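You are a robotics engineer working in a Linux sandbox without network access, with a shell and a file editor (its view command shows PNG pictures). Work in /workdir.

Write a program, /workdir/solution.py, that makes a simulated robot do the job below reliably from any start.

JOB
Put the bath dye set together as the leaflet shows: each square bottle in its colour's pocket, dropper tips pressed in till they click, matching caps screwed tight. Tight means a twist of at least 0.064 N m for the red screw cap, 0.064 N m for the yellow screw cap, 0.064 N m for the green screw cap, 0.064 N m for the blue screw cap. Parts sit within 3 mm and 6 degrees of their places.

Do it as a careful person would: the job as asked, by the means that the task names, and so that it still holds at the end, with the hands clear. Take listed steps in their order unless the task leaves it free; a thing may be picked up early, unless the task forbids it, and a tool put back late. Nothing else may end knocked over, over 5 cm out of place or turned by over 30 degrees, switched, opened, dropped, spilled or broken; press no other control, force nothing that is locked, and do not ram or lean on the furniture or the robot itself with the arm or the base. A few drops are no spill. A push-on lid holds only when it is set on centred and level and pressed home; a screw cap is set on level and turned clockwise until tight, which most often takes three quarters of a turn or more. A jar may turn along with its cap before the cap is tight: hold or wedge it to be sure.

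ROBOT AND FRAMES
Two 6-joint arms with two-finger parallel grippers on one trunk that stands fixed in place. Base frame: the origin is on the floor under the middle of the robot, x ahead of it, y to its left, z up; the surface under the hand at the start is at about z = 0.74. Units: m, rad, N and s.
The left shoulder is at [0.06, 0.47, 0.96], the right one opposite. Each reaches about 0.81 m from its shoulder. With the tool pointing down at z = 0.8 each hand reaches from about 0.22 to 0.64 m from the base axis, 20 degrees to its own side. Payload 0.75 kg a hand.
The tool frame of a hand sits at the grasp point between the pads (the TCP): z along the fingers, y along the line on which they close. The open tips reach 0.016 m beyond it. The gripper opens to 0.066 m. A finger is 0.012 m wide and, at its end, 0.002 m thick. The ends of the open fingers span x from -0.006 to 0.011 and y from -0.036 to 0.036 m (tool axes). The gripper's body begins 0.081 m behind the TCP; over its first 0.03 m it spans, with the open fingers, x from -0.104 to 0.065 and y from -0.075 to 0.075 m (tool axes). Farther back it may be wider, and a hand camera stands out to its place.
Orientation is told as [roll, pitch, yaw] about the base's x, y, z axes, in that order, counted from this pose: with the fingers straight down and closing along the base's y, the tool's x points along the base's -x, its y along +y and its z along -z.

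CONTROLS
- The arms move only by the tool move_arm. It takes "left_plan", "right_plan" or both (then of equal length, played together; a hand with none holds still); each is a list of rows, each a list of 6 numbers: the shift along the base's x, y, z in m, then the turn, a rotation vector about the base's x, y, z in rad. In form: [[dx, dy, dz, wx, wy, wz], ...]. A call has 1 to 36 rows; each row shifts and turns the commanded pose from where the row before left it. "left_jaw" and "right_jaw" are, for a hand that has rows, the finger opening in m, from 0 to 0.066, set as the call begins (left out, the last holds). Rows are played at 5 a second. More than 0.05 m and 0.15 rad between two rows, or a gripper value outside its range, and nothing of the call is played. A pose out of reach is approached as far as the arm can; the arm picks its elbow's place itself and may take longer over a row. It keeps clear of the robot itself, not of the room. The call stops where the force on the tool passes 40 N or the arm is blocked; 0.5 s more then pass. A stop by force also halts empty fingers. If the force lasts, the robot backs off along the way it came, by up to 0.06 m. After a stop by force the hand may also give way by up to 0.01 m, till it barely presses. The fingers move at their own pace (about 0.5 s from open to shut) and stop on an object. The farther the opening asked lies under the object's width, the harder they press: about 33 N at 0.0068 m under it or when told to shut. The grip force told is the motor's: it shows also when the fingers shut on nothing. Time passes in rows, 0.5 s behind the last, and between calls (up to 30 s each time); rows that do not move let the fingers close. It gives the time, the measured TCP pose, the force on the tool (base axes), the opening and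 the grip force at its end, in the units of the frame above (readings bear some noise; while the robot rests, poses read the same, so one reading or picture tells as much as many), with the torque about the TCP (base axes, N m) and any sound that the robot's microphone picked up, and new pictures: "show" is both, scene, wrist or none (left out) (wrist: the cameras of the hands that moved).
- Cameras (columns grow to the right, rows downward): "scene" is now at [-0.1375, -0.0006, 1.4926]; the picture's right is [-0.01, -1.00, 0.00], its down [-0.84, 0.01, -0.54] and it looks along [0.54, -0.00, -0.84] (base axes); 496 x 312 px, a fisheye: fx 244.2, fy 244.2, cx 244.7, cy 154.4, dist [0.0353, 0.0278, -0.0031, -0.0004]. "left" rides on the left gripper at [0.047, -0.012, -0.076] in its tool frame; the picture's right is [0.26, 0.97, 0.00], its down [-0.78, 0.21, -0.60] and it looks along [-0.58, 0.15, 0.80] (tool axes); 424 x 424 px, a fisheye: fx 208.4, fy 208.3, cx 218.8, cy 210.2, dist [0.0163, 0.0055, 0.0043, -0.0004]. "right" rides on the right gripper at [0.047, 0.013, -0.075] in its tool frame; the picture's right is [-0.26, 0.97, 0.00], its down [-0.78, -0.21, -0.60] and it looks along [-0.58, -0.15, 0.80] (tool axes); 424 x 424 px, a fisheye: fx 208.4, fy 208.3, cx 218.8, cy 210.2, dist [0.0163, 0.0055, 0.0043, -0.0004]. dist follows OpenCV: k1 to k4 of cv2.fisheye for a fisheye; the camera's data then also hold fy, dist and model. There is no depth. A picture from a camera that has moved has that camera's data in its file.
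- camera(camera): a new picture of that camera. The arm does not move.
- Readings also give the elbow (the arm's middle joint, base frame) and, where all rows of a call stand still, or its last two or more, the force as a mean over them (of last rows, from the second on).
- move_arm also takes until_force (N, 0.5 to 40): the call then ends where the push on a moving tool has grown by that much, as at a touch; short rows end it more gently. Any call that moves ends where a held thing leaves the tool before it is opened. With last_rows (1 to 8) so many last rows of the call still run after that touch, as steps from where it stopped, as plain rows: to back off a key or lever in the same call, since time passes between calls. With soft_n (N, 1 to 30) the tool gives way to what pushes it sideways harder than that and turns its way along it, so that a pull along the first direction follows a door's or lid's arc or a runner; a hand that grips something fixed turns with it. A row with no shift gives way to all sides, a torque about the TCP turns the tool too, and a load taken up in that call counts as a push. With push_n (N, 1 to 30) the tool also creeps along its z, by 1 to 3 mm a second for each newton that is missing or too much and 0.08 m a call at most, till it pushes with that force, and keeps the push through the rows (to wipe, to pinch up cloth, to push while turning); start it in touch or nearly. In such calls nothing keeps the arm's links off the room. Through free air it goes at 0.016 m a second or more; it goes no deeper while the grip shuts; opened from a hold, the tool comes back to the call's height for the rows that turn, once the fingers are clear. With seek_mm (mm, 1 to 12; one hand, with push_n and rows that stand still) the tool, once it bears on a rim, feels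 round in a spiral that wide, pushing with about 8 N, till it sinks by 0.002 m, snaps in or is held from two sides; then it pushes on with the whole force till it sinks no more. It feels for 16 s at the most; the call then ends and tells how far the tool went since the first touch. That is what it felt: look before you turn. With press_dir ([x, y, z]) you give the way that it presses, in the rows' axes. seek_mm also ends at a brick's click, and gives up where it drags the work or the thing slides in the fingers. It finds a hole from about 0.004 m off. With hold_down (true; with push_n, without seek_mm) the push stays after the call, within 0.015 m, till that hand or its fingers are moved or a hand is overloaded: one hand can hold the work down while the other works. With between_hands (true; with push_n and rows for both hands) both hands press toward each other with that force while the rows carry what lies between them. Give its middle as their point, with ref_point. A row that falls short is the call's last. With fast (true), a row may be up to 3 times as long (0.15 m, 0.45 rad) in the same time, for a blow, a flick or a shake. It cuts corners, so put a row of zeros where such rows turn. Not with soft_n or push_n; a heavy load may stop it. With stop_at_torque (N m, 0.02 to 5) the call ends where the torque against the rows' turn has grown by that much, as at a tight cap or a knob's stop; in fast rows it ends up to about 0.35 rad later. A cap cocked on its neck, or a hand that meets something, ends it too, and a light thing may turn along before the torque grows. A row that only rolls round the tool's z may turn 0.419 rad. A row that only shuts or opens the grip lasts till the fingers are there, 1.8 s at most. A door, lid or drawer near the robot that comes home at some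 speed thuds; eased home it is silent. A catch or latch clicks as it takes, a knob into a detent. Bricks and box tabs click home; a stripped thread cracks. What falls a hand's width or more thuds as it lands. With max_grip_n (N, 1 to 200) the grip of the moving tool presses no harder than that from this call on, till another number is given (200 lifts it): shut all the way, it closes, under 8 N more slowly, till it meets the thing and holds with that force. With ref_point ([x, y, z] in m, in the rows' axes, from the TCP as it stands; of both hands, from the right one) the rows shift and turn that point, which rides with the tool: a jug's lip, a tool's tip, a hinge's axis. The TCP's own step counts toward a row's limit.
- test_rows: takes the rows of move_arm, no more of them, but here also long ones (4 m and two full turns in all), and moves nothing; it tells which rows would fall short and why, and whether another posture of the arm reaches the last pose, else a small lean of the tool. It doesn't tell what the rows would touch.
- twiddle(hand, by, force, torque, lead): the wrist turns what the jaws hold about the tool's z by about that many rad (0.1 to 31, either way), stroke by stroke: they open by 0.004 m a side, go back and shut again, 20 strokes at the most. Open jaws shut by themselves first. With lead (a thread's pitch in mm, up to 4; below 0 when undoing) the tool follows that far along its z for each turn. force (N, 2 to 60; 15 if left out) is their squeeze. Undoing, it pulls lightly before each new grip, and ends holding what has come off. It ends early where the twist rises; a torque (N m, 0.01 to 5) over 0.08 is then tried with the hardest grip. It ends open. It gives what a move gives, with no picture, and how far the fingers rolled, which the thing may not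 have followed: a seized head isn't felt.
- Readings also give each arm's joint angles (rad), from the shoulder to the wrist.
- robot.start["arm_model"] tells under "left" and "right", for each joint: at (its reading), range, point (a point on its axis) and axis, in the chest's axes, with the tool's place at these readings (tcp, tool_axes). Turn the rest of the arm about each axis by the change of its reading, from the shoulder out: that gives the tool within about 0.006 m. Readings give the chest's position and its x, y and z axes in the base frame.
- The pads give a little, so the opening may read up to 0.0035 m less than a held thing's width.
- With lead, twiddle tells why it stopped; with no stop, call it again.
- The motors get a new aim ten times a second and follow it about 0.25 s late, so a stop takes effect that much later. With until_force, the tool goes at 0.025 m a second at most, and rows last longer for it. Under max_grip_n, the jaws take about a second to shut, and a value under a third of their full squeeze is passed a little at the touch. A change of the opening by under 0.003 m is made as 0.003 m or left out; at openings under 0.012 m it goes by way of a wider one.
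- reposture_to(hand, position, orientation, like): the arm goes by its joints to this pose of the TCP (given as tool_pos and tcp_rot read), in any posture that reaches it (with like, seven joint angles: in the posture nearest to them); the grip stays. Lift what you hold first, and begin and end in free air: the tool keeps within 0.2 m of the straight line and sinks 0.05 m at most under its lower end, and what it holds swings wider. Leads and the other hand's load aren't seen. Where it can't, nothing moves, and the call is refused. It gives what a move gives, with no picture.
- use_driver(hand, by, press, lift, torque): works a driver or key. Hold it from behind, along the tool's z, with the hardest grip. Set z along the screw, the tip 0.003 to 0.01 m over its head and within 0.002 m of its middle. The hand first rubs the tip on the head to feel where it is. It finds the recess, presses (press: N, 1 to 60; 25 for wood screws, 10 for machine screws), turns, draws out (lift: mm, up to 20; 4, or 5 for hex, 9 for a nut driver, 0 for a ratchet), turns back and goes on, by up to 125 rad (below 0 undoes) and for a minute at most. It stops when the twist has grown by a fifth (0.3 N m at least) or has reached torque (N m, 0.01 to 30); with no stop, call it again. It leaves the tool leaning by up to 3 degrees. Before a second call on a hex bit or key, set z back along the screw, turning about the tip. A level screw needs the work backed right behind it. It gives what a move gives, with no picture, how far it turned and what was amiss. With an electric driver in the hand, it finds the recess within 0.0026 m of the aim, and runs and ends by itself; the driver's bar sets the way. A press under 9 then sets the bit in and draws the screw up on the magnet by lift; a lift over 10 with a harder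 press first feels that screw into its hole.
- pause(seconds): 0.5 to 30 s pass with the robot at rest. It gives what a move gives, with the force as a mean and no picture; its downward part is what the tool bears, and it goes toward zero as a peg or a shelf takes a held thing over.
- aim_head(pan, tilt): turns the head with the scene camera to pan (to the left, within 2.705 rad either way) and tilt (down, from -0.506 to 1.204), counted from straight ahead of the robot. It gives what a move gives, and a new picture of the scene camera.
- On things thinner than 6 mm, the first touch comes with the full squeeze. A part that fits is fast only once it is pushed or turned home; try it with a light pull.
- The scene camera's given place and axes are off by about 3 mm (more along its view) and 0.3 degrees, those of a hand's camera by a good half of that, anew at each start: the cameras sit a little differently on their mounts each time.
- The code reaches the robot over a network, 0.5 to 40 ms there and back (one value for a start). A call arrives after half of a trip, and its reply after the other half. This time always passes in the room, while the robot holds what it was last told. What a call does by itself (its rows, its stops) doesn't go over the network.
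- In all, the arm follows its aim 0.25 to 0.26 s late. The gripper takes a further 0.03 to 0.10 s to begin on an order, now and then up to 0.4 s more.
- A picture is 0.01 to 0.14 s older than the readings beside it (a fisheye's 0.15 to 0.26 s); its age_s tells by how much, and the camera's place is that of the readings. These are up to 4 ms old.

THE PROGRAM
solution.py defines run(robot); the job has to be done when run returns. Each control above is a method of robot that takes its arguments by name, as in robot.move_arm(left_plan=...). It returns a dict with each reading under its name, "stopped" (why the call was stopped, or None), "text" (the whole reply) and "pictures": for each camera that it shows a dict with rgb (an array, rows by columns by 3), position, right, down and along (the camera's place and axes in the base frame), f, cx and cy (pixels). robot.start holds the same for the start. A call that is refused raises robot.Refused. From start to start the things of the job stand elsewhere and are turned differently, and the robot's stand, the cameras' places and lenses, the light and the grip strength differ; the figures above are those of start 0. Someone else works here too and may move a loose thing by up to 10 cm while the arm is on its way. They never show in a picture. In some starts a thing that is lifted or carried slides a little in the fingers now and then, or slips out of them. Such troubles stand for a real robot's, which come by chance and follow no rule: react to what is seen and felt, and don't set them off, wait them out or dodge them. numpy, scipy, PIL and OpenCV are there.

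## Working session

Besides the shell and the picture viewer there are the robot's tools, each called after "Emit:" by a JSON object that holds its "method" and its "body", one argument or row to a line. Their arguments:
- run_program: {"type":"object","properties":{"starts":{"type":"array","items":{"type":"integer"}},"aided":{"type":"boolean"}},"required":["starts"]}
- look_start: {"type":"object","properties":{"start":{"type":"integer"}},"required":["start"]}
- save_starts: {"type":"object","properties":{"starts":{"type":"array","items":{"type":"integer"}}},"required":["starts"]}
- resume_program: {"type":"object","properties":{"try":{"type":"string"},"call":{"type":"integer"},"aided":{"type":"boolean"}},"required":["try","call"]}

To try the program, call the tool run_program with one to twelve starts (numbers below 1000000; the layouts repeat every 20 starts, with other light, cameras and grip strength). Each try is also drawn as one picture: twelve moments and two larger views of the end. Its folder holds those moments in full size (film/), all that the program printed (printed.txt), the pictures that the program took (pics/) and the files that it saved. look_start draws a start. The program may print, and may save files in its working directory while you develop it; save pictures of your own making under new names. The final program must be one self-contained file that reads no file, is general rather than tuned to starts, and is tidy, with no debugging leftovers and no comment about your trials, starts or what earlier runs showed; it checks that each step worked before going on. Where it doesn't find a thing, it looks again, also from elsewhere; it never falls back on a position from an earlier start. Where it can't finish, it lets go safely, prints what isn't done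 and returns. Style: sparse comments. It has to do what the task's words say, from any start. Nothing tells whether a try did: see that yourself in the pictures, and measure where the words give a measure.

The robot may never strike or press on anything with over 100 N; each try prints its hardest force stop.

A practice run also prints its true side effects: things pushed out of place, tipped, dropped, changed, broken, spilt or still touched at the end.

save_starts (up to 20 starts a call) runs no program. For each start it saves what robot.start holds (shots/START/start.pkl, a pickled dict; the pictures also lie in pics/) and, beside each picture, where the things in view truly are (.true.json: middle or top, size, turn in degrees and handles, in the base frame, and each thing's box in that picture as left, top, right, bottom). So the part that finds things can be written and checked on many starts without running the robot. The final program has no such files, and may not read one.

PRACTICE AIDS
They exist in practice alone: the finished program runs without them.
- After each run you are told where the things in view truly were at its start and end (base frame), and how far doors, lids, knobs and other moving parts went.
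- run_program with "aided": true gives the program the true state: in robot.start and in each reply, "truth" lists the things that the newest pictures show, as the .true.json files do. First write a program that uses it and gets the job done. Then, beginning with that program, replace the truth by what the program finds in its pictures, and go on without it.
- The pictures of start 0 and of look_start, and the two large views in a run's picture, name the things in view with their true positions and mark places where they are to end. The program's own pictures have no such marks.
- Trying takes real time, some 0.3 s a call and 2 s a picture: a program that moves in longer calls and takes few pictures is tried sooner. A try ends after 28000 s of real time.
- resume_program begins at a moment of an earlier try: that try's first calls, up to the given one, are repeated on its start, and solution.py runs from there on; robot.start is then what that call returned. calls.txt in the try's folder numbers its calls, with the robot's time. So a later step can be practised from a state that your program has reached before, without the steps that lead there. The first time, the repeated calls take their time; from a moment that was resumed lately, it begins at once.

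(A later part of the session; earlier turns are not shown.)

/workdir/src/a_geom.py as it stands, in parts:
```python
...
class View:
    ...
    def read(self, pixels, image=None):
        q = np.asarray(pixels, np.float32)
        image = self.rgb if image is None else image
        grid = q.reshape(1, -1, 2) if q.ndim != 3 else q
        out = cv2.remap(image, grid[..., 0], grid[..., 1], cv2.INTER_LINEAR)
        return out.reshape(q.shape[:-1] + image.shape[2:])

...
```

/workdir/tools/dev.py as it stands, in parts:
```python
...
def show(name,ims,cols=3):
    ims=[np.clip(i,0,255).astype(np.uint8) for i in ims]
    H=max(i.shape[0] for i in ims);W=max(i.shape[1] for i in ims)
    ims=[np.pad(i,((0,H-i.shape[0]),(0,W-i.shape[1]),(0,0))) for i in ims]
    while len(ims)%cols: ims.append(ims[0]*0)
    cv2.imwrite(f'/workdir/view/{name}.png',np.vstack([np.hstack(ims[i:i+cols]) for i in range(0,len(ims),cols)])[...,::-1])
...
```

```bash
cd /workdir; cat src/c_fingers.py src/c_stand.py src/d_arm.py
```

```text
FINGER_END = 0.016
FINGER_SECTIONS = np.array([  # z, x from, x to, y from, y to, in mm from the middle of the pad's plane
    [17, -2.5, 9.5, -0.7, 3.2], [-35, -21, 19.5, 3.5, 25], [-43, -23, 26, 4, 29], [-56, -29, 29, 2, 29], [-74, -29, 24, 2, 26]])


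def finger_edges(gap):
    """The outlines of both fingers, in the tool's frame."""
    parts = []
    for side in (-1, 1):
        for a, b, normal in (((-2.6, 0.33, 12.7), (-22.6, 5.8, -43.4), (0, -1, 0)),
                             ((0.4, 0.0, 16.0), (6.2, 0.0, 16.0), (0, -1, 0)),
                             ((9.0, 3.76, 12.5), (17.1, 20.7, -27.5), (1, 0.3, 0))):
            a, b = (np.array([a, b]) / 1000 + [0, gap / 2, 0]) * [1, side, 1]
            parts.append(line(a, b, np.array(normal) * [1, side, 1], (0.7, 0.15, 0.15), spacing=0.002))
    return joined(parts)


def past_fingers(view):
    """A mask of the pixels that show the room rather than the gripper or the lens's dark rim."""
    rows, cols = np.indices(view.rgb.shape[:2])
    free = ((np.hypot(cols - view.centre[0], rows - view.centre[1]) < 1.1 * view.f[0]) & (rows < 0.86 * len(rows))).astype(np.uint8)
    levels = np.linspace(FINGER_SECTIONS[0, 0], FINGER_SECTIONS[-1, 0], 19)
    x0, x1, y0, y1 = [np.interp(-levels, -FINGER_SECTIONS[:, 0], c) for c in FINGER_SECTIONS[:, 1:].T]
    for side in (-1, 1):
        rings = np.stack([np.stack([x0 + t * (x1 - x0), side * (y + 500 * view.gap), levels], -1)
                          for t in (0, 0.33, 0.67, 1) for y in (y0, y1)], 1) / 1000
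        pixels = np.round(view.project(view.tool(rings))).astype(np.int32)
        for pair in zip(pixels, pixels[1:]):
            cv2.fillConvexPoly(free, cv2.convexHull(np.concatenate(pair)), 0)
    return cv2.erode(free, np.ones((3, 3), np.uint8)).astype(np.float32)

COLOURS = ("red", "yellow", "green", "blue")
STAND_TOP = TABLE + 0.034
POCKET_PITCH = 0.062
POCKET_Y = 0.0075
LABEL_Y = -0.0277
LABEL_RGB = ((235, 70, 80), (240, 230, 90), (70, 195, 105), (60, 105, 215))
LABEL_STEP = ((0, 0.5, 0.5), (0, 0, 1), (1, 0, 0), (1, 0, 0))
GREY = np.full(3, 1 / 3)


def pocket_centre(k):
    return np.array([(k - 1.5) * POCKET_PITCH, POCKET_Y, 0.0])


def stand_edges():
    parts = [rectangle((0, 0, -0.0005), (0.2594, 0.0837), (0, -0.5, -0.5), 0)]
    for k in range(4):
        parts.append(rectangle(pocket_centre(k) - 0.001 * UP, (0.0354, 0.0354), GREY, 1))
        parts.append(rectangle(((k - 1.5) * POCKET_PITCH, LABEL_Y, 0.0003), (0.0457, 0.0198), LABEL_STEP[k], 2))
    return joined(parts)


def stand_template(step):
    g = level_grid((0, 0, 0), (0.13, 0.042), step / 3)
    image = np.full(g.shape, 235, np.float32)
    for k in range(4):
        dx = np.abs(g[..., 0] - (k - 1.5) * POCKET_PITCH)
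        image[(dx < 0.0177) & (np.abs(g[..., 1] - POCKET_Y) < 0.0177)] = 125
        image[(dx < 0.023) & (np.abs(g[..., 1] - LABEL_Y) < 0.01)] = LABEL_RGB[k]
    size = (2 * round(0.13 / step) + 1, 2 * round(0.042 / step) + 1)
    return cv2.GaussianBlur(cv2.resize(image, size, interpolation=cv2.INTER_AREA), (0, 0), 0.8)


def tints(rgb):
    """Brightness and two colour differences, little affected by the light's strength."""
    r, g, b = np.moveaxis(np.log(rgb + 25), -1, 0)
    return np.stack([0.7 * np.log(rgb.min(-1) + 25), r - g, 0.5 * (r + g) - b], -1).astype(np.float32)


def match_stand(view, centre, half, yaws, step=0.003):
    """The best match of the stand's top within a square about centre: (score, pose)."""
    template = tints(stand_template(step))
    best = (-1.0, None)
    for yaw in yaws:
        grid = level_grid((*centre[:2], STAND_TOP), (half + 0.13, half + 0.042), step, yaw)
        image = tints(cv2.GaussianBlur(view.sample(grid), (0, 0), 0.6))
        free = view.sample(grid, view.free) > 0.5
        if free.sum() < template.size / 6:
            continue
        image[~free] = image[free].mean(0)
        _, score, _, (col, row) = cv2.minMaxLoc(cv2.matchTemplate(image, template, cv2.TM_CCOEFF_NORMED))
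        if score > best[0]:
            best = (score, Pose(grid[row + template.shape[0] // 2, col + template.shape[1] // 2], yawed(yaw)))
    return best


JOINTS = [0, 1, 3, 4, 5, 6]
OPEN = 0.066
STILL = [0.0] * 6


class Chain:
    """Kinematics of one arm, from the robot's arm model."""

    def __init__(self, model, chest):
        self.rest = np.array(model["at"])[JOINTS]
        self.limits = np.array(model["range"])[JOINTS]
        self.points = chest(np.array(model["point"])[JOINTS])
        self.axes = unit(np.array(model["axis"])[JOINTS] @ chest.R.T)
        self.tool = chest @ Pose(model["tcp"], squared_up(np.array(model["tool_axes"]).T))
        self.shoulder = self.points[1]

    def solve(self, q):
        link, axes, points = Pose((0, 0, 0)), [], []
        for axis, point, angle in zip(self.axes, self.points, q - self.rest):
            axes.append(link.R @ axis)
            points.append(link(point))
            R = turn(axis * angle)
            link = link @ Pose(point - R @ point, R)
        tool = link @ self.tool
        return tool, np.vstack([np.cross(axes, tool.p - np.array(points)).T, np.array(axes).T])

    def forward(self, q):
        return self.solve(q)[0]

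    def inverse(self, pose, q):
        q = np.array(q, float)
        for _ in range(40):
            tool, J = self.solve(q)
            miss = tool.to(pose)
            if np.abs(miss).max() < 1e-6:
                break
            step = np.linalg.solve(J.T @ J + 1e-7 * np.eye(6), J.T @ miss)
            q += step * min(1.0, 0.25 / np.abs(step).max())
            q[2] = max(q[2], 0.26)
        return q


class Arm:
    """One arm, commanded in true poses: it allows for the joints' offsets and for their friction.

    A moving joint rests at aim + sag - play * direction; sag and play are learnt from each move.
    """

    def __init__(self, robot, side):
        self.robot, self.side = robot, side
        self.sign = 1 if side == "left" else -1
        start = robot.start
        chest = Pose(start["chest position"], squared_up(np.array(start["chest axes"]).T))
        self.chain = Chain(start["arm_model"][side], chest)
        self.offsets = np.zeros(6)
        self.slack = np.column_stack([np.zeros(6), [0.004, 0.022, 0.010, 0.004, 0.005, 0.004]])
        self.slack_cov = np.array([np.diag([0.01 ** 2, (0.25 * play) ** 2]) for play in self.slack[:, 1]])
        self.take(start)
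        self.aim, self.aim_q = self.read_pose, self.q.copy()
        self.mount = self.read_pose.inv() @ View(start["pictures"][side]).cam
        self.mount_info = np.diag(1 / np.array([0.0015, 0.0012, 0.002, 0.003, 0.003, 0.003]) ** 2)

    def take(self, reply):
        self.reply = reply
        R = Rotation.from_euler("xyz", reply[self.side + "_tcp_rot"]).as_matrix() @ DOWNWARD
        self.read_pose = Pose(reply[self.side + "_tool_pos"], R)
        self.q = self.chain.inverse(self.read_pose, np.array(reply[self.side + "_joint angles"])[JOINTS])
        self.gap = reply[self.side + "_finger_gap"]
        self.force = np.array(reply[self.side + "_force"])

    @property
    def pose(self):
        return self.chain.forward(self.q + self.offsets)

    def joints_for(self, pose, near=None):
        return self.chain.inverse(pose, (self.q if near is None else near) + self.offsets) - self.offsets

    def distance(self, point):
        return norm((point - self.chain.shoulder)[:2])

    def learn(self, before, direction):
        travel = np.abs(self.q - before).max()
        for j in range(6):
            self.slack_cov[j, 0, 0] += 0.001 ** 2 + (0.03 * travel) ** 2
            if direction[j]:
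                h = np.array([1.0, -direction[j]])
                spread = self.slack_cov[j] @ h
                gain = spread / (h @ spread + 0.0015 ** 2 + (0.03 * travel) ** 2)
                self.slack[j] += gain * (self.q[j] - self.aim_q[j] - h @ self.slack[j])
                self.slack_cov[j] -= np.outer(gain, spread)

    def send(self, aims, jaw=None, still=0, **options):
        """Plays the joint aims as rows, split where they are too long for one."""
        rows = []
        for q in aims:
            aim = self.chain.forward(q)
            step = self.aim.to(aim)
            count = int(max(norm(step[:3]) / 0.048, norm(step[3:]) / 0.145)) + 1
            rows += [(step / count).tolist()] * count
            self.aim, self.aim_q = aim, q
        rows = (rows + [STILL] * still) or [STILL]
        if jaw is not None:
            options[self.side + "_jaw"] = float(np.clip(jaw, 0, OPEN))
        show = options.pop("show", None)
        for i in range(0, len(rows), 36):
            if show and i + 36 >= len(rows):
                options["show"] = show
            self.take(self.robot.move_arm(**{self.side + "_plan": rows[i:i + 36]}, **options))
            if self.reply["stopped"] or "out of reach" in self.reply["text"]:
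                self.lose_aim()
                return False
        return True

    def resync(self, pose):
        """Goes to pose by the joints, after which the commanded pose is known exactly."""
        q = self.joints_for(pose)
        aim = self.chain.forward(q)
        angles = Rotation.from_matrix(aim.R @ DOWNWARD).as_euler("xyz")
        self.take(self.robot.reposture_to(hand=self.side, position=aim.p.tolist(), orientation=angles.tolist(), like=np.insert(q, 2, 0).tolist()))
        self.aim, self.aim_q = aim, q

    def lose_aim(self):
        self.aim, self.aim_q = self.read_pose, self.q.copy()
        self.slack[:, 0] = 0
        self.slack_cov[:, 0, 0] = 0.015 ** 2

    def follow(self, poses, learn=True, **options):
        sag, play = self.slack.T
        q, aim, aims, direction = self.q, self.aim_q, [], np.zeros(6)
        for pose in poses:
            goal = self.joints_for(pose, q)
            moving = np.abs(goal - q) > 0.0006
            direction = np.where(moving, np.sign(goal - q), direction)
            taut = np.where(moving, q - sag + play * direction, aim)
            if not aims and np.abs(taut - aim).max() > 0.01 and np.abs(goal - q).max() > 0.01:
                aims.append(taut)
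            aim = np.where(moving, goal - sag + play * direction, aim)
            q = np.where(moving, goal, q)
            aims.append(aim)
        before = self.q
        done = self.send(aims, **options)
        if done and learn:
            self.learn(before, direction)
        return done

    def move(self, *goals, step=0.03, **options):
        """Goes along straight lines through the goals, by at most step a row."""
        poses, here = [], self.pose
        for goal in goals:
            way = here.to(goal)
            count = int(max(norm(way[:3]) / step, norm(way[3:]) / 0.13)) + 1
            poses += [here.moved(way[:3] * i / count, way[3:] * i / count) for i in range(1, count + 1)]
            here = goal
        return self.follow(poses, **options)

    def settle(self, goal, within=0.0006, tries=6, **options):
        for _ in range(tries):
            miss = self.pose.to(goal)
            if norm(miss[:2]) < within and abs(miss[2]) < 2 * within and norm(miss[3:]) < 0.012:
                return True
            if not self.move(goal, step=0.006, **options):
                return False
        return False

    def look(self):
        reply = self.robot.camera(camera=self.side)
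        view = View(reply["pictures"][self.side])
        view.q, view.gap = self.q.copy(), self.gap
        self.place(view)
        view.free = past_fingers(view)
        return view

    def place(self, view):
        view.tool = self.chain.forward(view.q + self.offsets)
        view.cam = view.tool @ self.mount
        return view

    def fit_mount(self, view):
        """Refines the camera's place on the gripper from the outlines of the open fingers."""
        view.free, free = np.ones_like(view.free), view.free
        edges = finger_edges(view.gap)
        fit = fit_edges(view, lambda _: edges, view.tool, [0.003] * 3 + [0.002] * 3, (8, 6, 4, 3, 2, 2))
        if fit.share > 0.5:
            self.mount = fit.pose.inv() @ view.cam
        self.place(view)
        view.free = past_fingers(view)
        return fit

    def calibrate(self, sightings, stand, spread=(0.006, 0.006, 0.002, 0.012)):
        """Finds the joint offsets that make all sightings of the level stand agree; gives the stand's pose."""
        spread = np.r_[0.015, 0.015, 0.015, 0.06, 0.06, 0.06, spread]
        whiten = [np.linalg.cholesky(np.linalg.inv(np.linalg.inv(info + np.eye(6)) + np.diag([3e-4] * 3 + [4e-3] * 3) ** 2)).T
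                  for _, _, info in sightings]

        def unpack(x):
            return x[:6], stand.moved(x[6:9], x[9] * UP)

        def miss(x):
            offsets, place = unpack(x)
            out = [x / spread]
            for (view, seen, _), w in zip(sightings, whiten):
                d = place.inv() @ self.chain.forward(view.q + offsets) @ self.mount @ seen
                out.append(w @ np.r_[d.p, turn_of(d.R)])
            return np.concatenate(out)

        x = np.zeros(10)
        for _ in range(4):
            r = miss(x)
            J = np.column_stack([(miss(x + 1e-6 * e) - r) / 1e-6 for e in np.eye(10)])
            x -= np.linalg.lstsq(J, r, rcond=None)[0]
        self.offsets, place = unpack(x)
        self.residual = miss(x)[10:].reshape(-1, 6)
        return place


def hand(point, yaw=0.0):
    """The tool at point with its fingers straight down."""
    return Pose(point, yawed(yaw) @ DOWNWARD)
```

```bash
cd /workdir; cat tools/xlib.py tools/dev.py tools/sv.py tools/mk.sh tools/e4.py tools/lay.py
```

```text
import pickle
np.set_printoptions(suppress=True,linewidth=220,precision=2)
def truth(st,name): return [t for t in st['truth'] if t['name']==name]
VIEWS=[]
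def keep(v,tag=''):
    VIEWS.append((tag,v)); return v
def dump(extra=None):
    out=[]
    for tag,v in VIEWS:
        d=dict(v.__dict__); d['rgb']=v.rgb.astype(np.uint8); d.pop('free')
        for k in list(d):
            if isinstance(d[k],Pose): d[k]=('pose',d[k].p,d[k].R)
        out.append((tag,d))
    pickle.dump((out,extra),open('views.pkl','wb'))
def rep(a,goal=None,tag=''):
    l=a.reply; s=f"{l['time_s']:.1f} {a.side} {tag} p {a.pose.p*1e3}"
    if goal is not None: m=goal.to(a.pose); s+=f" err {m[:3]*1e3} {np.degrees(m[3:])}"
    s+=f" F {a.force} M {l[a.side+'_moment']} gap {a.gap*1e3:.1f} g {l[a.side+'_grasp_force']}"
    ex=[ln for ln in l['text'].split('\n') if not ln.startswith(('time_s','left_','right_','chest','head','left joints','right joints'))]
    print(s,*ex)
def true_stand(st):
    t=truth(st,'dye stand')[0]; return Pose([*t['centre'][:2],STAND_TOP],yawed(np.radians(t['yaw'])))
def quick_cal(a,stand,poses=((0,0,.93,0,0),(-.03,.04,.88,0.5,0),(0,0,.88,-.8,0),(-0.02,0.0,.86,0,0)),spread=(0.001,0.001,0.001,0.008)):
    E_=stand_edges(); S=[]
    c=stand.p.copy(); d=(c-a.chain.shoulder)[:2]
    if norm(d)>0.53: c[:2]=a.chain.shoulder[:2]+unit(d)*0.53
    cur=stand
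    for dx,dy,z,yaw,pitch in poses:
        g=hand([c[0]+dx,c[1]+dy*a.sign,z],yaw*a.sign).moved([0,0,0],[0,pitch,0]); a.move(g,jaw=OPEN,still=1)
        v=keep(a.look(),'cal'); P=cur
        if not S:
            f=a.fit_mount(v); print('mount',a.mount.p*1e3,f.hits,f.seen)
            sc,P=match_stand(v,cur.p,0.05,yaw_of(cur.R)+np.radians(np.arange(-9,10,3))); print('match',sc)
        f=fit_edges(v,lambda p:E_,P,[.02,.02,.02,.1,.1,.1],(10,8,6,4,3,2,2))
        v.force=a.force; v.aim_q=a.aim_q.copy(); v.seen=v.cam.inv()@f.pose; v.info=f.info
        S.append((v,v.seen,f.info)); d=cur.to(f.pose)
        cur=a.calibrate(S,stand,spread)
        print('fit',f.hits,f.seen,d[:3]*1e3,np.degrees(d[3:]),'offs',np.degrees(a.offsets),'stand',cur.p*1e3,np.degrees(yaw_of(cur.R)),'res',np.abs(a.residual).max(1))
    return cur
def state(arms): return {a.side:(a.offsets,a.mount.p,a.mount.R,a.slack,a.slack_cov,a.aim.p,a.aim.R,a.aim_q) for a in arms}
def tell(a,*names):
    for t in a.robot.camera(camera='scene')['truth']:
        if any(n in t['name'] for n in names): print('   truth',t['name'],t['centre'],t['yaw'],t['tilt'])
def scene_stand(robot):
    v=View(robot.start['pictures']['scene']); E_=stand_edges()
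    sc,P=match_stand(v,(.4,0.05),0.3,np.radians(np.arange(-180,180,6)))
    f=fit_edges(v,lambda p:E_,P,[.01,.01,.003,.01,.01,.1],(2,1.5,1))
    return Pose([*f.pose.p[:2],STAND_TOP],yawed(yaw_of(f.pose.R)))
import sys,glob,json,pickle,time,os
exec(''.join(open(f).read() for f in sorted(glob.glob('/workdir/src/[a-y]_*.py'))))
np.set_printoptions(suppress=True,linewidth=220,precision=2)
def start(s): return pickle.load(open(f'/workdir/shots/{s}/start.pkl','rb'))
def things(s):
    T={}
    for c in ['scene','left','right']:
        for t in json.load(open(f'/workdir/shots/{s}/pics/000_{c}.true.json'))['things']: T[(t['name'],tuple(t['centre']))]=t
    return list(T.values())
def named(T,n): return [t for t in T if t['name']==n]
def show(name,ims,cols=3):
    ims=[np.clip(i,0,255).astype(np.uint8) for i in ims]
    H=max(i.shape[0] for i in ims);W=max(i.shape[1] for i in ims)
    ims=[np.pad(i,((0,H-i.shape[0]),(0,W-i.shape[1]),(0,0))) for i in ims]
    while len(ims)%cols: ims.append(ims[0]*0)
    cv2.imwrite(f'/workdir/view/{name}.png',np.vstack([np.hstack(ims[i:i+cols]) for i in range(0,len(ims),cols)])[...,::-1])
def crop(view,P,half=60,sc=4,marks=(),text=''):
    c=np.round(view.project(P)).astype(int) if len(P)==3 else np.array(P)
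    M=np.array([[-sc,0,(half+c[0])*sc],[0,-sc,(half+c[1])*sc]],float)
    im=np.clip(cv2.warpAffine(view.rgb,M,(2*half*sc,2*half*sc),flags=cv2.INTER_CUBIC),0,255).astype(np.uint8)
    for pts,col in marks:
        for q in (pts if pts.shape[1]==2 else view.project(pts))@M[:,:2].T+M[:,2]: cv2.circle(im,(int(round(q[0]*8)),int(round(q[1]*8))),8,col,-1,cv2.LINE_AA,3)
    cv2.putText(im,text,(4,14),0,0.45,(255,255,0),1)
    return im
def load_views(run):
    out,extra=pickle.load(open(glob.glob(f'/workdir/runs/{run}*/views.pkl')[0],'rb')); V=[]
    for tag,d in out:
        v=View.__new__(View); v.__dict__.update({k:(Pose(x[1],x[2]) if isinstance(x,tuple) and len(x)==3 and x[0]=='pose' else x) for k,x in d.items()})
        v.rgb=v.rgb.astype(np.float32); v.free=np.ones(v.rgb.shape[:2],np.float32); v.tag=tag; V.append(v)
    return V,extra
exec(open('/workdir/tools/dev.py').read())
# sv.py run tags(comma|all) [start:stop] [half scale]
V,_=load_views(sys.argv[1]); tags=sys.argv[2].split(',')
V=[(i,v) for i,v in enumerate(V) if v.tag in tags or tags==['all']]
if len(sys.argv)>3: V=eval('V['+sys.argv[3]+']')
half,sc=(int(sys.argv[4]),float(sys.argv[5])) if len(sys.argv)>4 else (212,1.1)
ims=[]
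for i,v in V:
    c=(212,212) if half==212 else (220,175)
    im=v.rgb[max(0,c[1]-half):c[1]+half,c[0]-half:c[0]+half][::-1,::-1]
    im=np.clip(cv2.resize(im,None,fx=sc,fy=sc,interpolation=cv2.INTER_CUBIC),0,255).astype(np.uint8); cv2.putText(im,f'{i} {v.tag}',(4,16),0,0.55,(255,255,0),2); ims.append(im)
show('f',ims,max(1,int(1900//ims[0].shape[1])))
#!/bin/bash
cd /workdir; cat src/[a-y]_*.py tools/xlib.py $1 > solution.py; python3 -m py_compile solution.py
def run(robot):
    stand=true_stand(robot.start); T={t['name']:t for t in robot.start['truth']}
    L,R=Arm(robot,'left'),Arm(robot,'right')
    poses=((0,0,.93,0,0),(-.03,.04,.88,0.5,0),(0,0,.88,-.8,0),(-0.02,0.0,.86,0,0),(-0.02,0.0,.86,1.1,0),(0,0,.86,-1.3,0),(-0.04,0.06,.85,0,0),(0.01,-0.02,.85,0,0),(-0.03,0,.88,0,-0.35),(0.0,0,.88,0,0.25),(0.03,0.1,.9,-0.5,0),(-0.05,-0.06,.9,0.4,0),(0,0,.84,0,0),(0,0,.85,0,0),(0,0,.845,0,0))
    try:
        R.move(hand([0.3,-0.35,1.0])); cur=quick_cal(L,stand,poses)
        L.move(L.pose.raised(0.1),hand([0.25,0.3,0.98]))
        curR=quick_cal(R,stand,poses); R.move(R.pose.raised(0.1),hand([0.3,-0.3,0.95]))
        a=L; b=np.array([0.222,0.261,0.0]); yaw=np.radians(-85+90)
        for d,z in (((0.03,0),.9),((0.047,0),.86),((0,-0.06),.86),((-0.03,0),.86),((0,0),.86)):
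            g=hand([b[0]+d[0],b[1]+d[1],z],yaw); a.move(g,still=1); rep(a,g); keep(a.look(),'bottle')
        a.settle(g); g=g.raised(-0.03); a.move(g,jaw=0.052); keep(a.look(),'bottle'); g=g.raised(-0.03); a.move(g,step=0.01); a.settle(g,0.001,2); rep(a,g); keep(a.look(),'pre')
        a.send([],jaw=0,still=4); rep(a,g,'closed'); keep(a.look(),'held')
        g=g.raised(0.05); a.move(g,step=0.01); rep(a,g,'lifted'); keep(a.look(),'held'); tell(a,'red stock')
        p=cur(pocket_centre(0)); yaw=yaw_of(cur.R)+np.pi/2
        g=hand([p[0],p[1],0.85],yaw); a.move(g); a.settle(g); rep(a,g,'over'); keep(a.look(),'held'); tell(a,'red stock','stand')
        g=g.raised(-0.015); a.move(g,step=0.005); a.settle(g); rep(a,g,'near'); keep(a.look(),'held'); tell(a,'red stock','stand')
        for i in range(8):
            g=g.raised(-0.002); a.move(g,learn=False); rep(a,g,'down')
        keep(a.look(),'held'); tell(a,'red stock','stand')
    finally: dump((state([L,R])))
import json,glob,pickle
for s in range(20):
    T={}
    for c in ['scene','left','right']:
        for t in json.load(open(f'shots/{s}/pics/000_{c}.true.json'))['things']:
            T[(t['name'],tuple(t['centre']))]=t
    st=pickle.load(open(f'shots/{s}/start.pkl','rb'))
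    print('---',s,st['head pan, tilt'],st['left_tool_pos'],st['right_tool_pos'])
    print('; '.join(f"{k[0].replace(' stock bottle','B').replace(' screw cap','C').replace('dropper ','')} {k[1][0]:.3f},{k[1][1]:.3f}"+(f",{t['yaw']:.0f}" if 'cap' not in k[0][-3:] and 'tip' not in k[0] else '') for k,t in sorted(T.items())))
```

```bash
cd /workdir; python3 tools/lay.py | cut -c1-900 | head -44; cat tools/e6.py; cat tools/t9.py; cat shots/7/pics/000_scene.true.json | head -c 3500
```

```text
--- 0 [-0.009, 1.002] [0.3103, 0.1713, 1.0664] [0.2668, -0.1133, 1.0739]
blueC 0.252,-0.184; blueB 0.278,0.500,-84; cap tray 0.279,-0.153,-88; tip 0.311,-0.068; tip 0.313,-0.124; tip 0.315,-0.180; tip 0.318,-0.236; dye stand 0.378,0.127,-88; greenC 0.247,-0.064; greenB 0.297,0.369,-78; measuring jug 0.515,-0.075,-90; redC 0.250,-0.124; redB 0.288,0.435,-79; spare cup 0.515,0.090,-90; yellowC 0.255,-0.244; yellowB 0.269,0.565,-87
--- 1 [0.56, 0.817] [0.2759, 0.091, 1.0819] [0.3224, -0.1467, 1.0594]
bath bomb 0.620,-0.250,-90; blueC 0.356,-0.215; blueB 0.328,0.419,-94; cap tray 0.378,-0.180,-80; tip 0.398,-0.091; tip 0.408,-0.146; tip 0.418,-0.202; tip 0.428,-0.257; dye stand 0.435,0.130,-90; greenC 0.335,-0.097; greenB 0.324,0.287,-88; measuring jug 0.565,-0.075,-90; redC 0.345,-0.156; redB 0.326,0.353,-89; yellowC 0.367,-0.274; yellowB 0.330,0.485,-97
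--- 2 [-0.133, 0.763] [0.3538, 0.0075, 0.9603] [0.4063, -0.4336, 0.9843]
blueC 0.306,-0.361; blueB 0.253,0.323,-92; cap tray 0.331,-0.329,-85; tip 0.358,-0.242; tip 0.363,-0.298; tip 0.368,-0.354; tip 0.373,-0.409; dye stand 0.337,-0.031,-89; greenC 0.295,-0.242; greenB 0.252,0.191,-86; redC 0.300,-0.301; redB 0.252,0.257,-87; spare cup 0.515,-0.060,-90; spare cup 0.530,0.040,-90; yellowC 0.311,-0.421; yellowB 0.253,0.389,-95
--- 3 [0.098, 0.852] [0.352, 0.0391, 1.0146] [0.4294, -0.3682, 1.0382]
bath bomb 0.620,-0.350,-90; blueC 0.357,-0.324; blueB 0.304,0.361,-91; cap tray 0.382,-0.292,-86; tip 0.410,-0.205; tip 0.415,-0.261; tip 0.419,-0.317; tip 0.424,-0.373; dye stand 0.397,0.025,-87; greenC 0.347,-0.204; greenB 0.306,0.229,-85; measuring jug 0.565,-0.175,-90; redC 0.352,-0.264; redB 0.305,0.295,-86; yellowC 0.361,-0.383; yellowB 0.303,0.427,-94
--- 4 [0.435, 1.091] [0.395, 0.1371, 0.9621] [0.3246, -0.1415, 1.0306]
blueC 0.288,-0.217; blueB 0.276,0.494,-103; tip 0.342,-0.281; tip 0.351,-0.225; tip 0.359,-0.170; tip 0.368,-0.115; dye stand 0.371,0.123,-94; greenC 0.307,-0.099; greenB 0.251,0.364,-97; measuring jug 0.515,-0.075,-90; redC 0.298,-0.158; redB 0.263,0.429,-98; spare cup 0.515,0.090,-90; spare cup 0.530,0.190,-90; yellowC 0.278,-0.276; yellowB 0.288,0.559,-106
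--- 5 [0.417, 1.124] [0.3473, 0.0654, 0.9609] [0.4185, -0.328, 1.0712]
blueC 0.357,-0.308; blueB 0.382,0.366,-92; bottle tray 0.382,0.333,-90; cap tray 0.385,-0.277,-90; tip 0.419,-0.193; tip 0.420,-0.305; tip 0.420,-0.249; tip 0.421,-0.361; dye stand 0.467,0.019,-93; greenC 0.356,-0.188; greenB 0.382,0.234,-86; redC 0.357,-0.248; redB 0.382,0.300,-87; spare cup 0.615,-0.010,-90; yellowC 0.358,-0.368; yellowB 0.382,0.432,-95
--- 6 [-0.176, 0.55] [0.3433, 0.0864, 0.9972] [0.4424, -0.3175, 1.0051]
blueC 0.387,-0.271; blueB 0.360,0.411,-87; cap tray 0.420,-0.247,-100; tip 0.439,-0.335; tip 0.449,-0.280; tip 0.459,-0.225; tip 0.469,-0.170; drying tray 0.632,-0.375,-90; dye stand 0.440,0.071,-92; greenC 0.408,-0.153; greenB 0.370,0.279,-81; measuring jug 0.615,-0.125,-90; redC 0.397,-0.212; redB 0.365,0.345,-82; yellowC 0.376,-0.330; yellowB 0.354,0.476,-90
--- 7 [0.145, 1.168] [0.3535, -0.0168, 0.9605] [0.381, -0.4572, 1.0236]
blueC 0.271,-0.387; blueB 0.220,0.327,-90; tip 0.333,-0.441; tip 0.334,-0.385; tip 0.334,-0.329; tip 0.334,-0.273; dye stand 0.331,-0.030,-94; greenC 0.271,-0.267; greenB 0.225,0.195,-84; measuring jug 0.465,-0.225,-90; redC 0.271,-0.327; redB 0.222,0.261,-85; spare cup 0.465,-0.060,-90; spare cup 0.480,0.040,-90; yellowC 0.270,-0.447; yellowB 0.217,0.393,-93
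--- 8 [0.421, 1.122] [0.272, 0.0998, 1.0702] [0.3325, -0.122, 1.0442]
bath bomb 0.520,-0.250,-90; blueC 0.230,-0.213; blueB 0.221,0.464,-84; cap tray 0.259,-0.183,-91; tip 0.291,-0.268; tip 0.293,-0.212; tip 0.294,-0.156; tip 0.296,-0.100; dye stand 0.329,0.126,-88; greenC 0.233,-0.093; greenB 0.238,0.333,-78; measuring jug 0.465,-0.075,-90; redC 0.231,-0.153; redB 0.229,0.398,-79; yellowC 0.228,-0.273; yellowB 0.212,0.529,-87
--- 9 [0.651, 1.201] [0.367, 0.2008, 1.0435] [0.279, -0.0798, 1.0658]
blueC 0.275,-0.184; blueB 0.290,0.537,-89; cap tray 0.303,-0.154,-90; tip 0.338,-0.238; tip 0.338,-0.182; tip 0.338,-0.126; tip 0.338,-0.070; dye stand 0.334,0.168,91; greenC 0.275,-0.064; greenB 0.296,0.405,-83; redC 0.275,-0.124; redB 0.293,0.471,-84; spare cup 0.515,0.140,-90; spare cup 0.530,0.240,-90; yellowC 0.275,-0.244; yellowB 0.287,0.603,-92
--- 10 [0.539, 1.201] [0.2837, 0.0629, 1.0902] [0.3953, -0.255, 1.0446]
bath bomb 0.520,-0.300,-90; blueC 0.239,-0.251; blueB 0.220,0.451,-88; cap tray 0.264,-0.218,-84; tip 0.289,-0.130; tip 0.295,-0.186; tip 0.302,-0.242; tip 0.308,-0.297; dye stand 0.322,0.069,-89; greenC 0.226,-0.131; greenB 0.228,0.319,-82; measuring jug 0.465,-0.125,-90; redC 0.232,-0.191; redB 0.224,0.385,-83; yellowC 0.246,-0.310; yellowB 0.215,0.517,-91
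--- 11 [0.353, 0.88] [0.391, 0.2473, 0.997] [0.3494, -0.0564, 0.962]
blueC 0.266,-0.183; blueB 0.239,0.549,-92; cap tray 0.292,-0.151,-86; tip 0.321,-0.065; tip 0.325,-0.121; tip 0.329,-0.177; tip 0.332,-0.233; dye stand 0.332,0.166,-89; greenC 0.258,-0.063; greenB 0.239,0.417,-86; measuring jug 0.465,-0.025,-90; redC 0.262,-0.123; redB 0.239,0.483,-87; spare cup 0.480,0.240,-90; yellowC 0.270,-0.243; yellowB 0.239,0.615,-95
--- 12 [0.101, 0.904] [0.342, 0.0936, 1.0354] [0.3597, -0.2126, 1.0273]
blueC 0.355,-0.244; blueB 0.365,0.408,-83; cap tray 0.384,-0.214,-91; tip 0.418,-0.298; tip 0.418,-0.242; tip 0.419,-0.186; tip 0.420,-0.130; dye stand 0.477,0.076,-89; greenC 0.357,-0.124; greenB 0.386,0.278,-77; measuring jug 0.615,-0.125,-90; redC 0.356,-0.184; redB 0.376,0.343,-78; spare cup 0.615,0.040,-90; yellowC 0.355,-0.304; yellowB 0.354,0.473,-86
--- 13 [0.19, 0.96] [0.3418, 0.0922, 0.9897] [0.3592, -0.2147, 1.0304]
blueC 0.450,-0.302; blueB 0.441,0.392,-88; bottle tray 0.443,0.359,-86; cap tray 0.479,-0.273,-93; tip 0.510,-0.359; tip 0.513,-0.303; tip 0.516,-0.247; tip 0.518,-0.191; dye stand 0.512,0.023,-90; greenC 0.456,-0.182; greenB 0.450,0.260,-82; measuring jug 0.665,-0.175,-90; redC 0.453,-0.242; redB 0.445,0.326,-83; yellowC 0.447,-0.362; yellowB 0.436,0.458,-91
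--- 14 [-0.065, 0.902] [0.3334, 0.1198, 1.0261] [0.3324, -0.1199, 1.0099]
blueC 0.317,-0.234; blueB 0.309,0.458,-85; cap tray 0.345,-0.205,-92; tip 0.378,-0.290; tip 0.380,-0.234; tip 0.381,-0.178; tip 0.383,-0.122; dye stand 0.435,0.130,-90; greenC 0.320,-0.114; greenB 0.324,0.327,-79; measuring jug 0.565,-0.075,-90; redC 0.318,-0.174; redB 0.316,0.393,-80; spare cup 0.565,0.090,-90; yellowC 0.315,-0.294; yellowB 0.301,0.524,-88
--- 15 [0.202, 1.012] [0.352, 0.0341, 0.961] [0.3439, -0.2386, 1.0442]
blueC 0.364,-0.306; blueB 0.320,0.386,-100; cap tray 0.390,-0.274,-86; tip 0.419,-0.187; tip 0.423,-0.243; tip 0.427,-0.299; tip 0.431,-0.355; dye stand 0.435,0.030,-90; greenC 0.355,-0.186; greenB 0.301,0.256,-94; redC 0.360,-0.246; redB 0.311,0.321,-95; spare cup 0.565,-0.010,-90; spare cup 0.580,0.090,-90; yellowC 0.369,-0.365; yellowB 0.330,0.452,-103
--- 16 [0.07, 0.909] [0.3518, 0.0363, 0.9609] [0.4266, -0.3717, 1.0472]
blueC 0.387,-0.300; blueB 0.362,0.347,-86; cap tray 0.423,-0.280,-108; tip 0.430,-0.371; tip 0.448,-0.317; tip 0.465,-0.264; tip 0.483,-0.211; dye stand 0.467,0.021,-96; greenC 0.425,-0.186; greenB 0.375,0.216,-80; redC 0.406,-0.243; redB 0.369,0.282,-81; spare cup 0.615,-0.010,-90; spare cup 0.630,0.090,-90; yellowC 0.368,-0.357; yellowB 0.355,0.413,-89
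--- 17 [0.279, 0.869] [0.3483, 0.0607, 0.9824] [0.4605, -0.3822, 1.0121]
bath bomb 0.670,-0.350,-90; blueC 0.364,-0.326; blueB 0.390,0.388,-93; cap tray 0.388,-0.293,-82; tip 0.411,-0.205; tip 0.419,-0.260; tip 0.426,-0.316; tip 0.433,-0.371; drying tray 0.632,-0.425,-90; dye stand 0.480,0.026,-96; greenC 0.348,-0.207; greenB 0.388,0.256,-87; redC 0.356,-0.267; redB 0.389,0.322,-88; yellowC 0.372,-0.386; yellowB 0.390,0.454,-96
--- 18 [0.229, 0.613] [0.3236, 0.1453, 1.0148] [0.3255, -0.1399, 1.0246]
blueC 0.291,-0.180; blueB 0.297,0.471,-98; cap tray 0.322,-0.153,-95; tip 0.349,-0.240; tip 0.354,-0.184; tip 0.359,-0.128; tip 0.364,-0.072; dye stand 0.385,0.130,-90; greenC 0.302,-0.061; greenB 0.284,0.340,-92; measuring jug 0.515,-0.075,-90; redC 0.297,-0.120; redB 0.291,0.405,-93; spare cup 0.515,0.090,-90; yellowC 0.286,-0.240; yellowB 0.304,0.537,-101
--- 19 [0.014, 1.183] [0.3392, 0.1031, 1.0382] [0.3144, -0.1631, 1.0577]
blueC 0.388,-0.268; blueB 0.384,0.405,-100; cap tray 0.423,-0.246,-106; tip 0.435,-0.336; tip 0.450,-0.282; tip 0.465,-0.228; tip 0.480,-0.175; dye stand 0.477,0.078,-92; greenC 0.420,-0.152; greenB 0.365,0.274,-94; measuring jug 0.615,-0.125,-90; redC 0.404,-0.210; redB 0.375,0.339,-95; spare cup 0.615,0.040,-90; yellowC 0.372,-0.325; yellowB 0.394,0.470,-103
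def run(robot):
    a=Arm(robot,'left'); R=Arm(robot,'right'); R.move(hand([0.3,-0.4,1.0])); LOG=[]
    def log(tag):
        l=a.reply; LOG.append((tag,l['time_s'],a.aim_q.copy(),a.q.copy(),np.r_[a.force,l['left_moment']],np.array(l['left_joint angles']),a.aim.p,a.aim.R))
    log('start')
    a.resync(hand([0.33,0.1,0.88])); log('go'); print(a.reply['text'])
    for y in (0,.6,1.2,1.8,1.2,.6,0,-.6,-1.2,-1.8,-1.2,0):
        a.send([a.joints_for(hand([0.33,0.1,0.88],y))]); log('yaw')
    a.resync(hand([0.33,0.1,0.88])); log('go'); print(a.reply['text'])
    q0=a.aim_q.copy(); q0[1]=a.q[1]; k=1
    for j,st in ((2,.003),(4,.002),(0,.001),(3,.002)):
        q=q0.copy()
        for d in [1]*8+[-1]*16+[1]*8:
            k=-k; q=q.copy(); q[j]+=d*st; q[1]=q0[1]+k*0.007; a.send([q]); log(f'j{j}')
    rng=np.random.default_rng(0)
    for i in range(40):
        q=q0+rng.uniform(-1,1,6)*.05; a.send([a.aim_q+(q-a.aim_q)*t for t in ((1,) if i%2 else (.33,.67,1))]); log('r')
        a.send([],still=3); log('s')
    pickle.dump(LOG,open('log.pkl','wb'))
exec(open('/workdir/tools/dev.py').read())
V,ex=load_views('007'); st=start(7)
ims=[]
c=np.array([0.4,0.329,0.74]); P=Pose(c,yawed(np.radians(1)))
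def seg(a,b): return P(np.linspace(a,b,25))
def marks(top):
    return [(np.concatenate([seg((-.0965,s*.21,0),(top,s*.21,.265)) for s in(-1,1)]+[seg((-.0965,-.21,0),(-.0965,.21,0)),seg((top,-.21,.265),(top,.21,.265))]),(0,255,0)),(np.concatenate([seg((-.0965,s*.21,0),(.0965,s*.21,0)) for s in(-1,1)]+[seg((.0965,-.21,0),(.0965,.21,0))]),(0,255,255))]
top=float(sys.argv[1])
for i in (0,4,10,20,27,30):
    ims.append(crop(V[i],(212,212),210,1.5 if 0 else 2,marks(top),str(i)))
show('f',[cv2.resize(i,None,fx=.75,fy=.75,interpolation=cv2.INTER_AREA) for i in ims],3)
{"time_s": 0.0, "things": [{"name": "dye stand", "centre": [0.331, -0.03, 0.757], "size": [0.26, 0.084, 0.034], "yaw": -94.0, "tilt": 0, "foot_top_z": [0.74, 0.774], "box": [237, 95, 313, 132]}, {"name": "red stock bottle", "centre": [0.222, 0.261, 0.782], "size": [0.034, 0.034, 0.076], "yaw": -85.0, "tilt": 0, "foot_top_z": [0.744, 0.82], "box": [181, 118, 194, 131]}, {"name": "yellow stock bottle", "centre": [0.217, 0.393, 0.782], "size": [0.034, 0.034, 0.076], "yaw": -93.0, "tilt": 0, "foot_top_z": [0.744, 0.82], "box": [144, 114, 160, 128]}, {"name": "green stock bottle", "centre": [0.225, 0.195, 0.782], "size": [0.034, 0.034, 0.076], "yaw": -84.0, "tilt": 0, "foot_top_z": [0.744, 0.82], "box": [200, 119, 212, 134]}, {"name": "blue stock bottle", "centre": [0.22, 0.327, 0.782], "size": [0.034, 0.034, 0.076], "yaw": -90.0, "tilt": 0, "foot_top_z": [0.744, 0.82], "box": [161, 116, 176, 129]}, {"name": "dropper tip", "centre": [0.334, -0.273, 0.764], "size": [0.02, 0.02, 0.032], "yaw": -90.0, "tilt": 0, "foot_top_z": [0.748, 0.779]}, {"name": "red screw cap", "centre": [0.271, -0.327, 0.764], "size": [0.028, 0.028, 0.041], "yaw": -90.0, "tilt": 0, "foot_top_z": [0.744, 0.785], "box": [350, 133, 361, 144]}, {"name":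 "dropper tip", "centre": [0.334, -0.329, 0.764], "size": [0.02, 0.02, 0.032], "yaw": -90.0, "tilt": 0, "foot_top_z": [0.748, 0.779]}, {"name": "yellow screw cap", "centre": [0.27, -0.447, 0.764], "size": [0.028, 0.028, 0.041], "yaw": -90.0, "tilt": 0, "foot_top_z": [0.744, 0.785], "box": [379, 139, 390, 149]}, {"name": "dropper tip", "centre": [0.334, -0.385, 0.764], "size": [0.02, 0.02, 0.032], "yaw": -90.0, "tilt": 0, "foot_top_z": [0.748, 0.779]}, {"name": "green screw cap", "centre": [0.271, -0.267, 0.764], "size": [0.028, 0.028, 0.041], "yaw": -90.0, "tilt": 0, "foot_top_z": [0.744, 0.785], "box": [335, 131, 344, 141]}, {"name": "dropper tip", "centre": [0.333, -0.441, 0.764], "size": [0.02, 0.02, 0.032], "yaw": -90.0, "tilt": 0, "foot_top_z": [0.748, 0.779]}, {"name": "blue screw cap", "centre": [0.271, -0.387, 0.764], "size": [0.028, 0.028, 0.041], "yaw": -90.0, "tilt": 0, "foot_top_z": [0.744, 0.785], "box": [365, 136, 376, 146]}, {"name": "spare cup", "centre": [0.465, -0.06, 0.763], "size": [0.069, 0.069, 0.047], "yaw": -90.0, "tilt": 0, "foot_top_z": [0.74, 0.787], "box": [277, 72, 296, 92]}, {"name": "spare cup", "centre": [0.48, 0.04, 0.763], "size": [0.069, 0.069, 0.047], "yaw": -90.0, "tilt": 0, "foot_top_z": [0.74, 0.787]}, {"name": "measuring jug", "centre": [0.465, -0.225, 0.812], "size": [0.173, 0.12, 0.145], "yaw": -90.0, "tilt": 0, "foot_top_z": [0.74, 0.885], "handles": [[0.465, -0.305, 0.82]], "box": [308, 56, 360, 105]}]}
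```

View /workdir/start0/pics/000_scene.png

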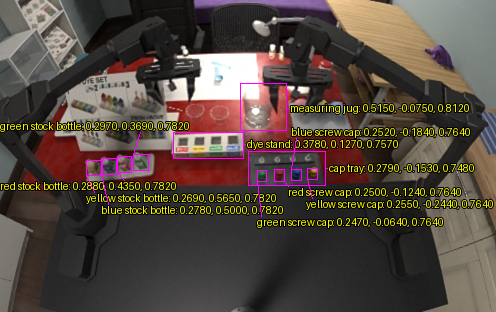

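```bash
cd /workdir; ls runs/003_start0 runs/003_start0/pics runs/007_start7 runs/007_start7/film; ls view
```

```text
runs/003_start0:
calls.txt
film
film.png
log.pkl
pics
printed.txt
solution.py

runs/003_start0/pics:
000_left.json
000_left.png
000_right.json
000_right.png
000_scene.json
000_scene.png
001_left.json
001_left.png
002_left.json
002_left.png
003_left.json
003_left.png
004_left.json
004_left.png
006_left.json
006_left.png
007_left.json
007_left.png
009_left.json
009_left.png
011_left.json
011_left.png
013_right.json
013_right.png
014_right.json
014_right.png
016_right.json
016_right.png
018_right.json
018_right.png
019_right.json
019_right.png
019_scene.json
019_scene.png

runs/007_start7:
calls.txt
film
film.png
pics
printed.txt
solution.py
views.pkl

runs/007_start7/film:
00_0s.png
01_11s.png
02_25s.png
03_37s.png
04_50s.png
05_64s.png
06_83s.png
07_97s.png
08_109s.png
09_115s.png
10_123s.png
11_129s.png
a.png
b.png
c.png
f.png
fits.pkl
g.png
m1.png
m2.png
```

```bash
cd /workdir; python3 - <<'E'
exec(open('tools/dev.py').read())
import glob
fs=['004_left','007_left','009_left','011_left','014_right','016_right','018_right','019_right']
ims=[]
for f in fs:
    im=cv2.imread(f'runs/003_start0/pics/{f}.png')[::-1,::-1,::-1]
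    im=cv2.resize(im,None,fx=1.12,fy=1.12,interpolation=cv2.INTER_CUBIC).copy(); cv2.putText(im,f,(4,16),0,.55,(255,255,0),2); ims.append(im)
show('a',ims,4)
E
```

```text
(no output)
```

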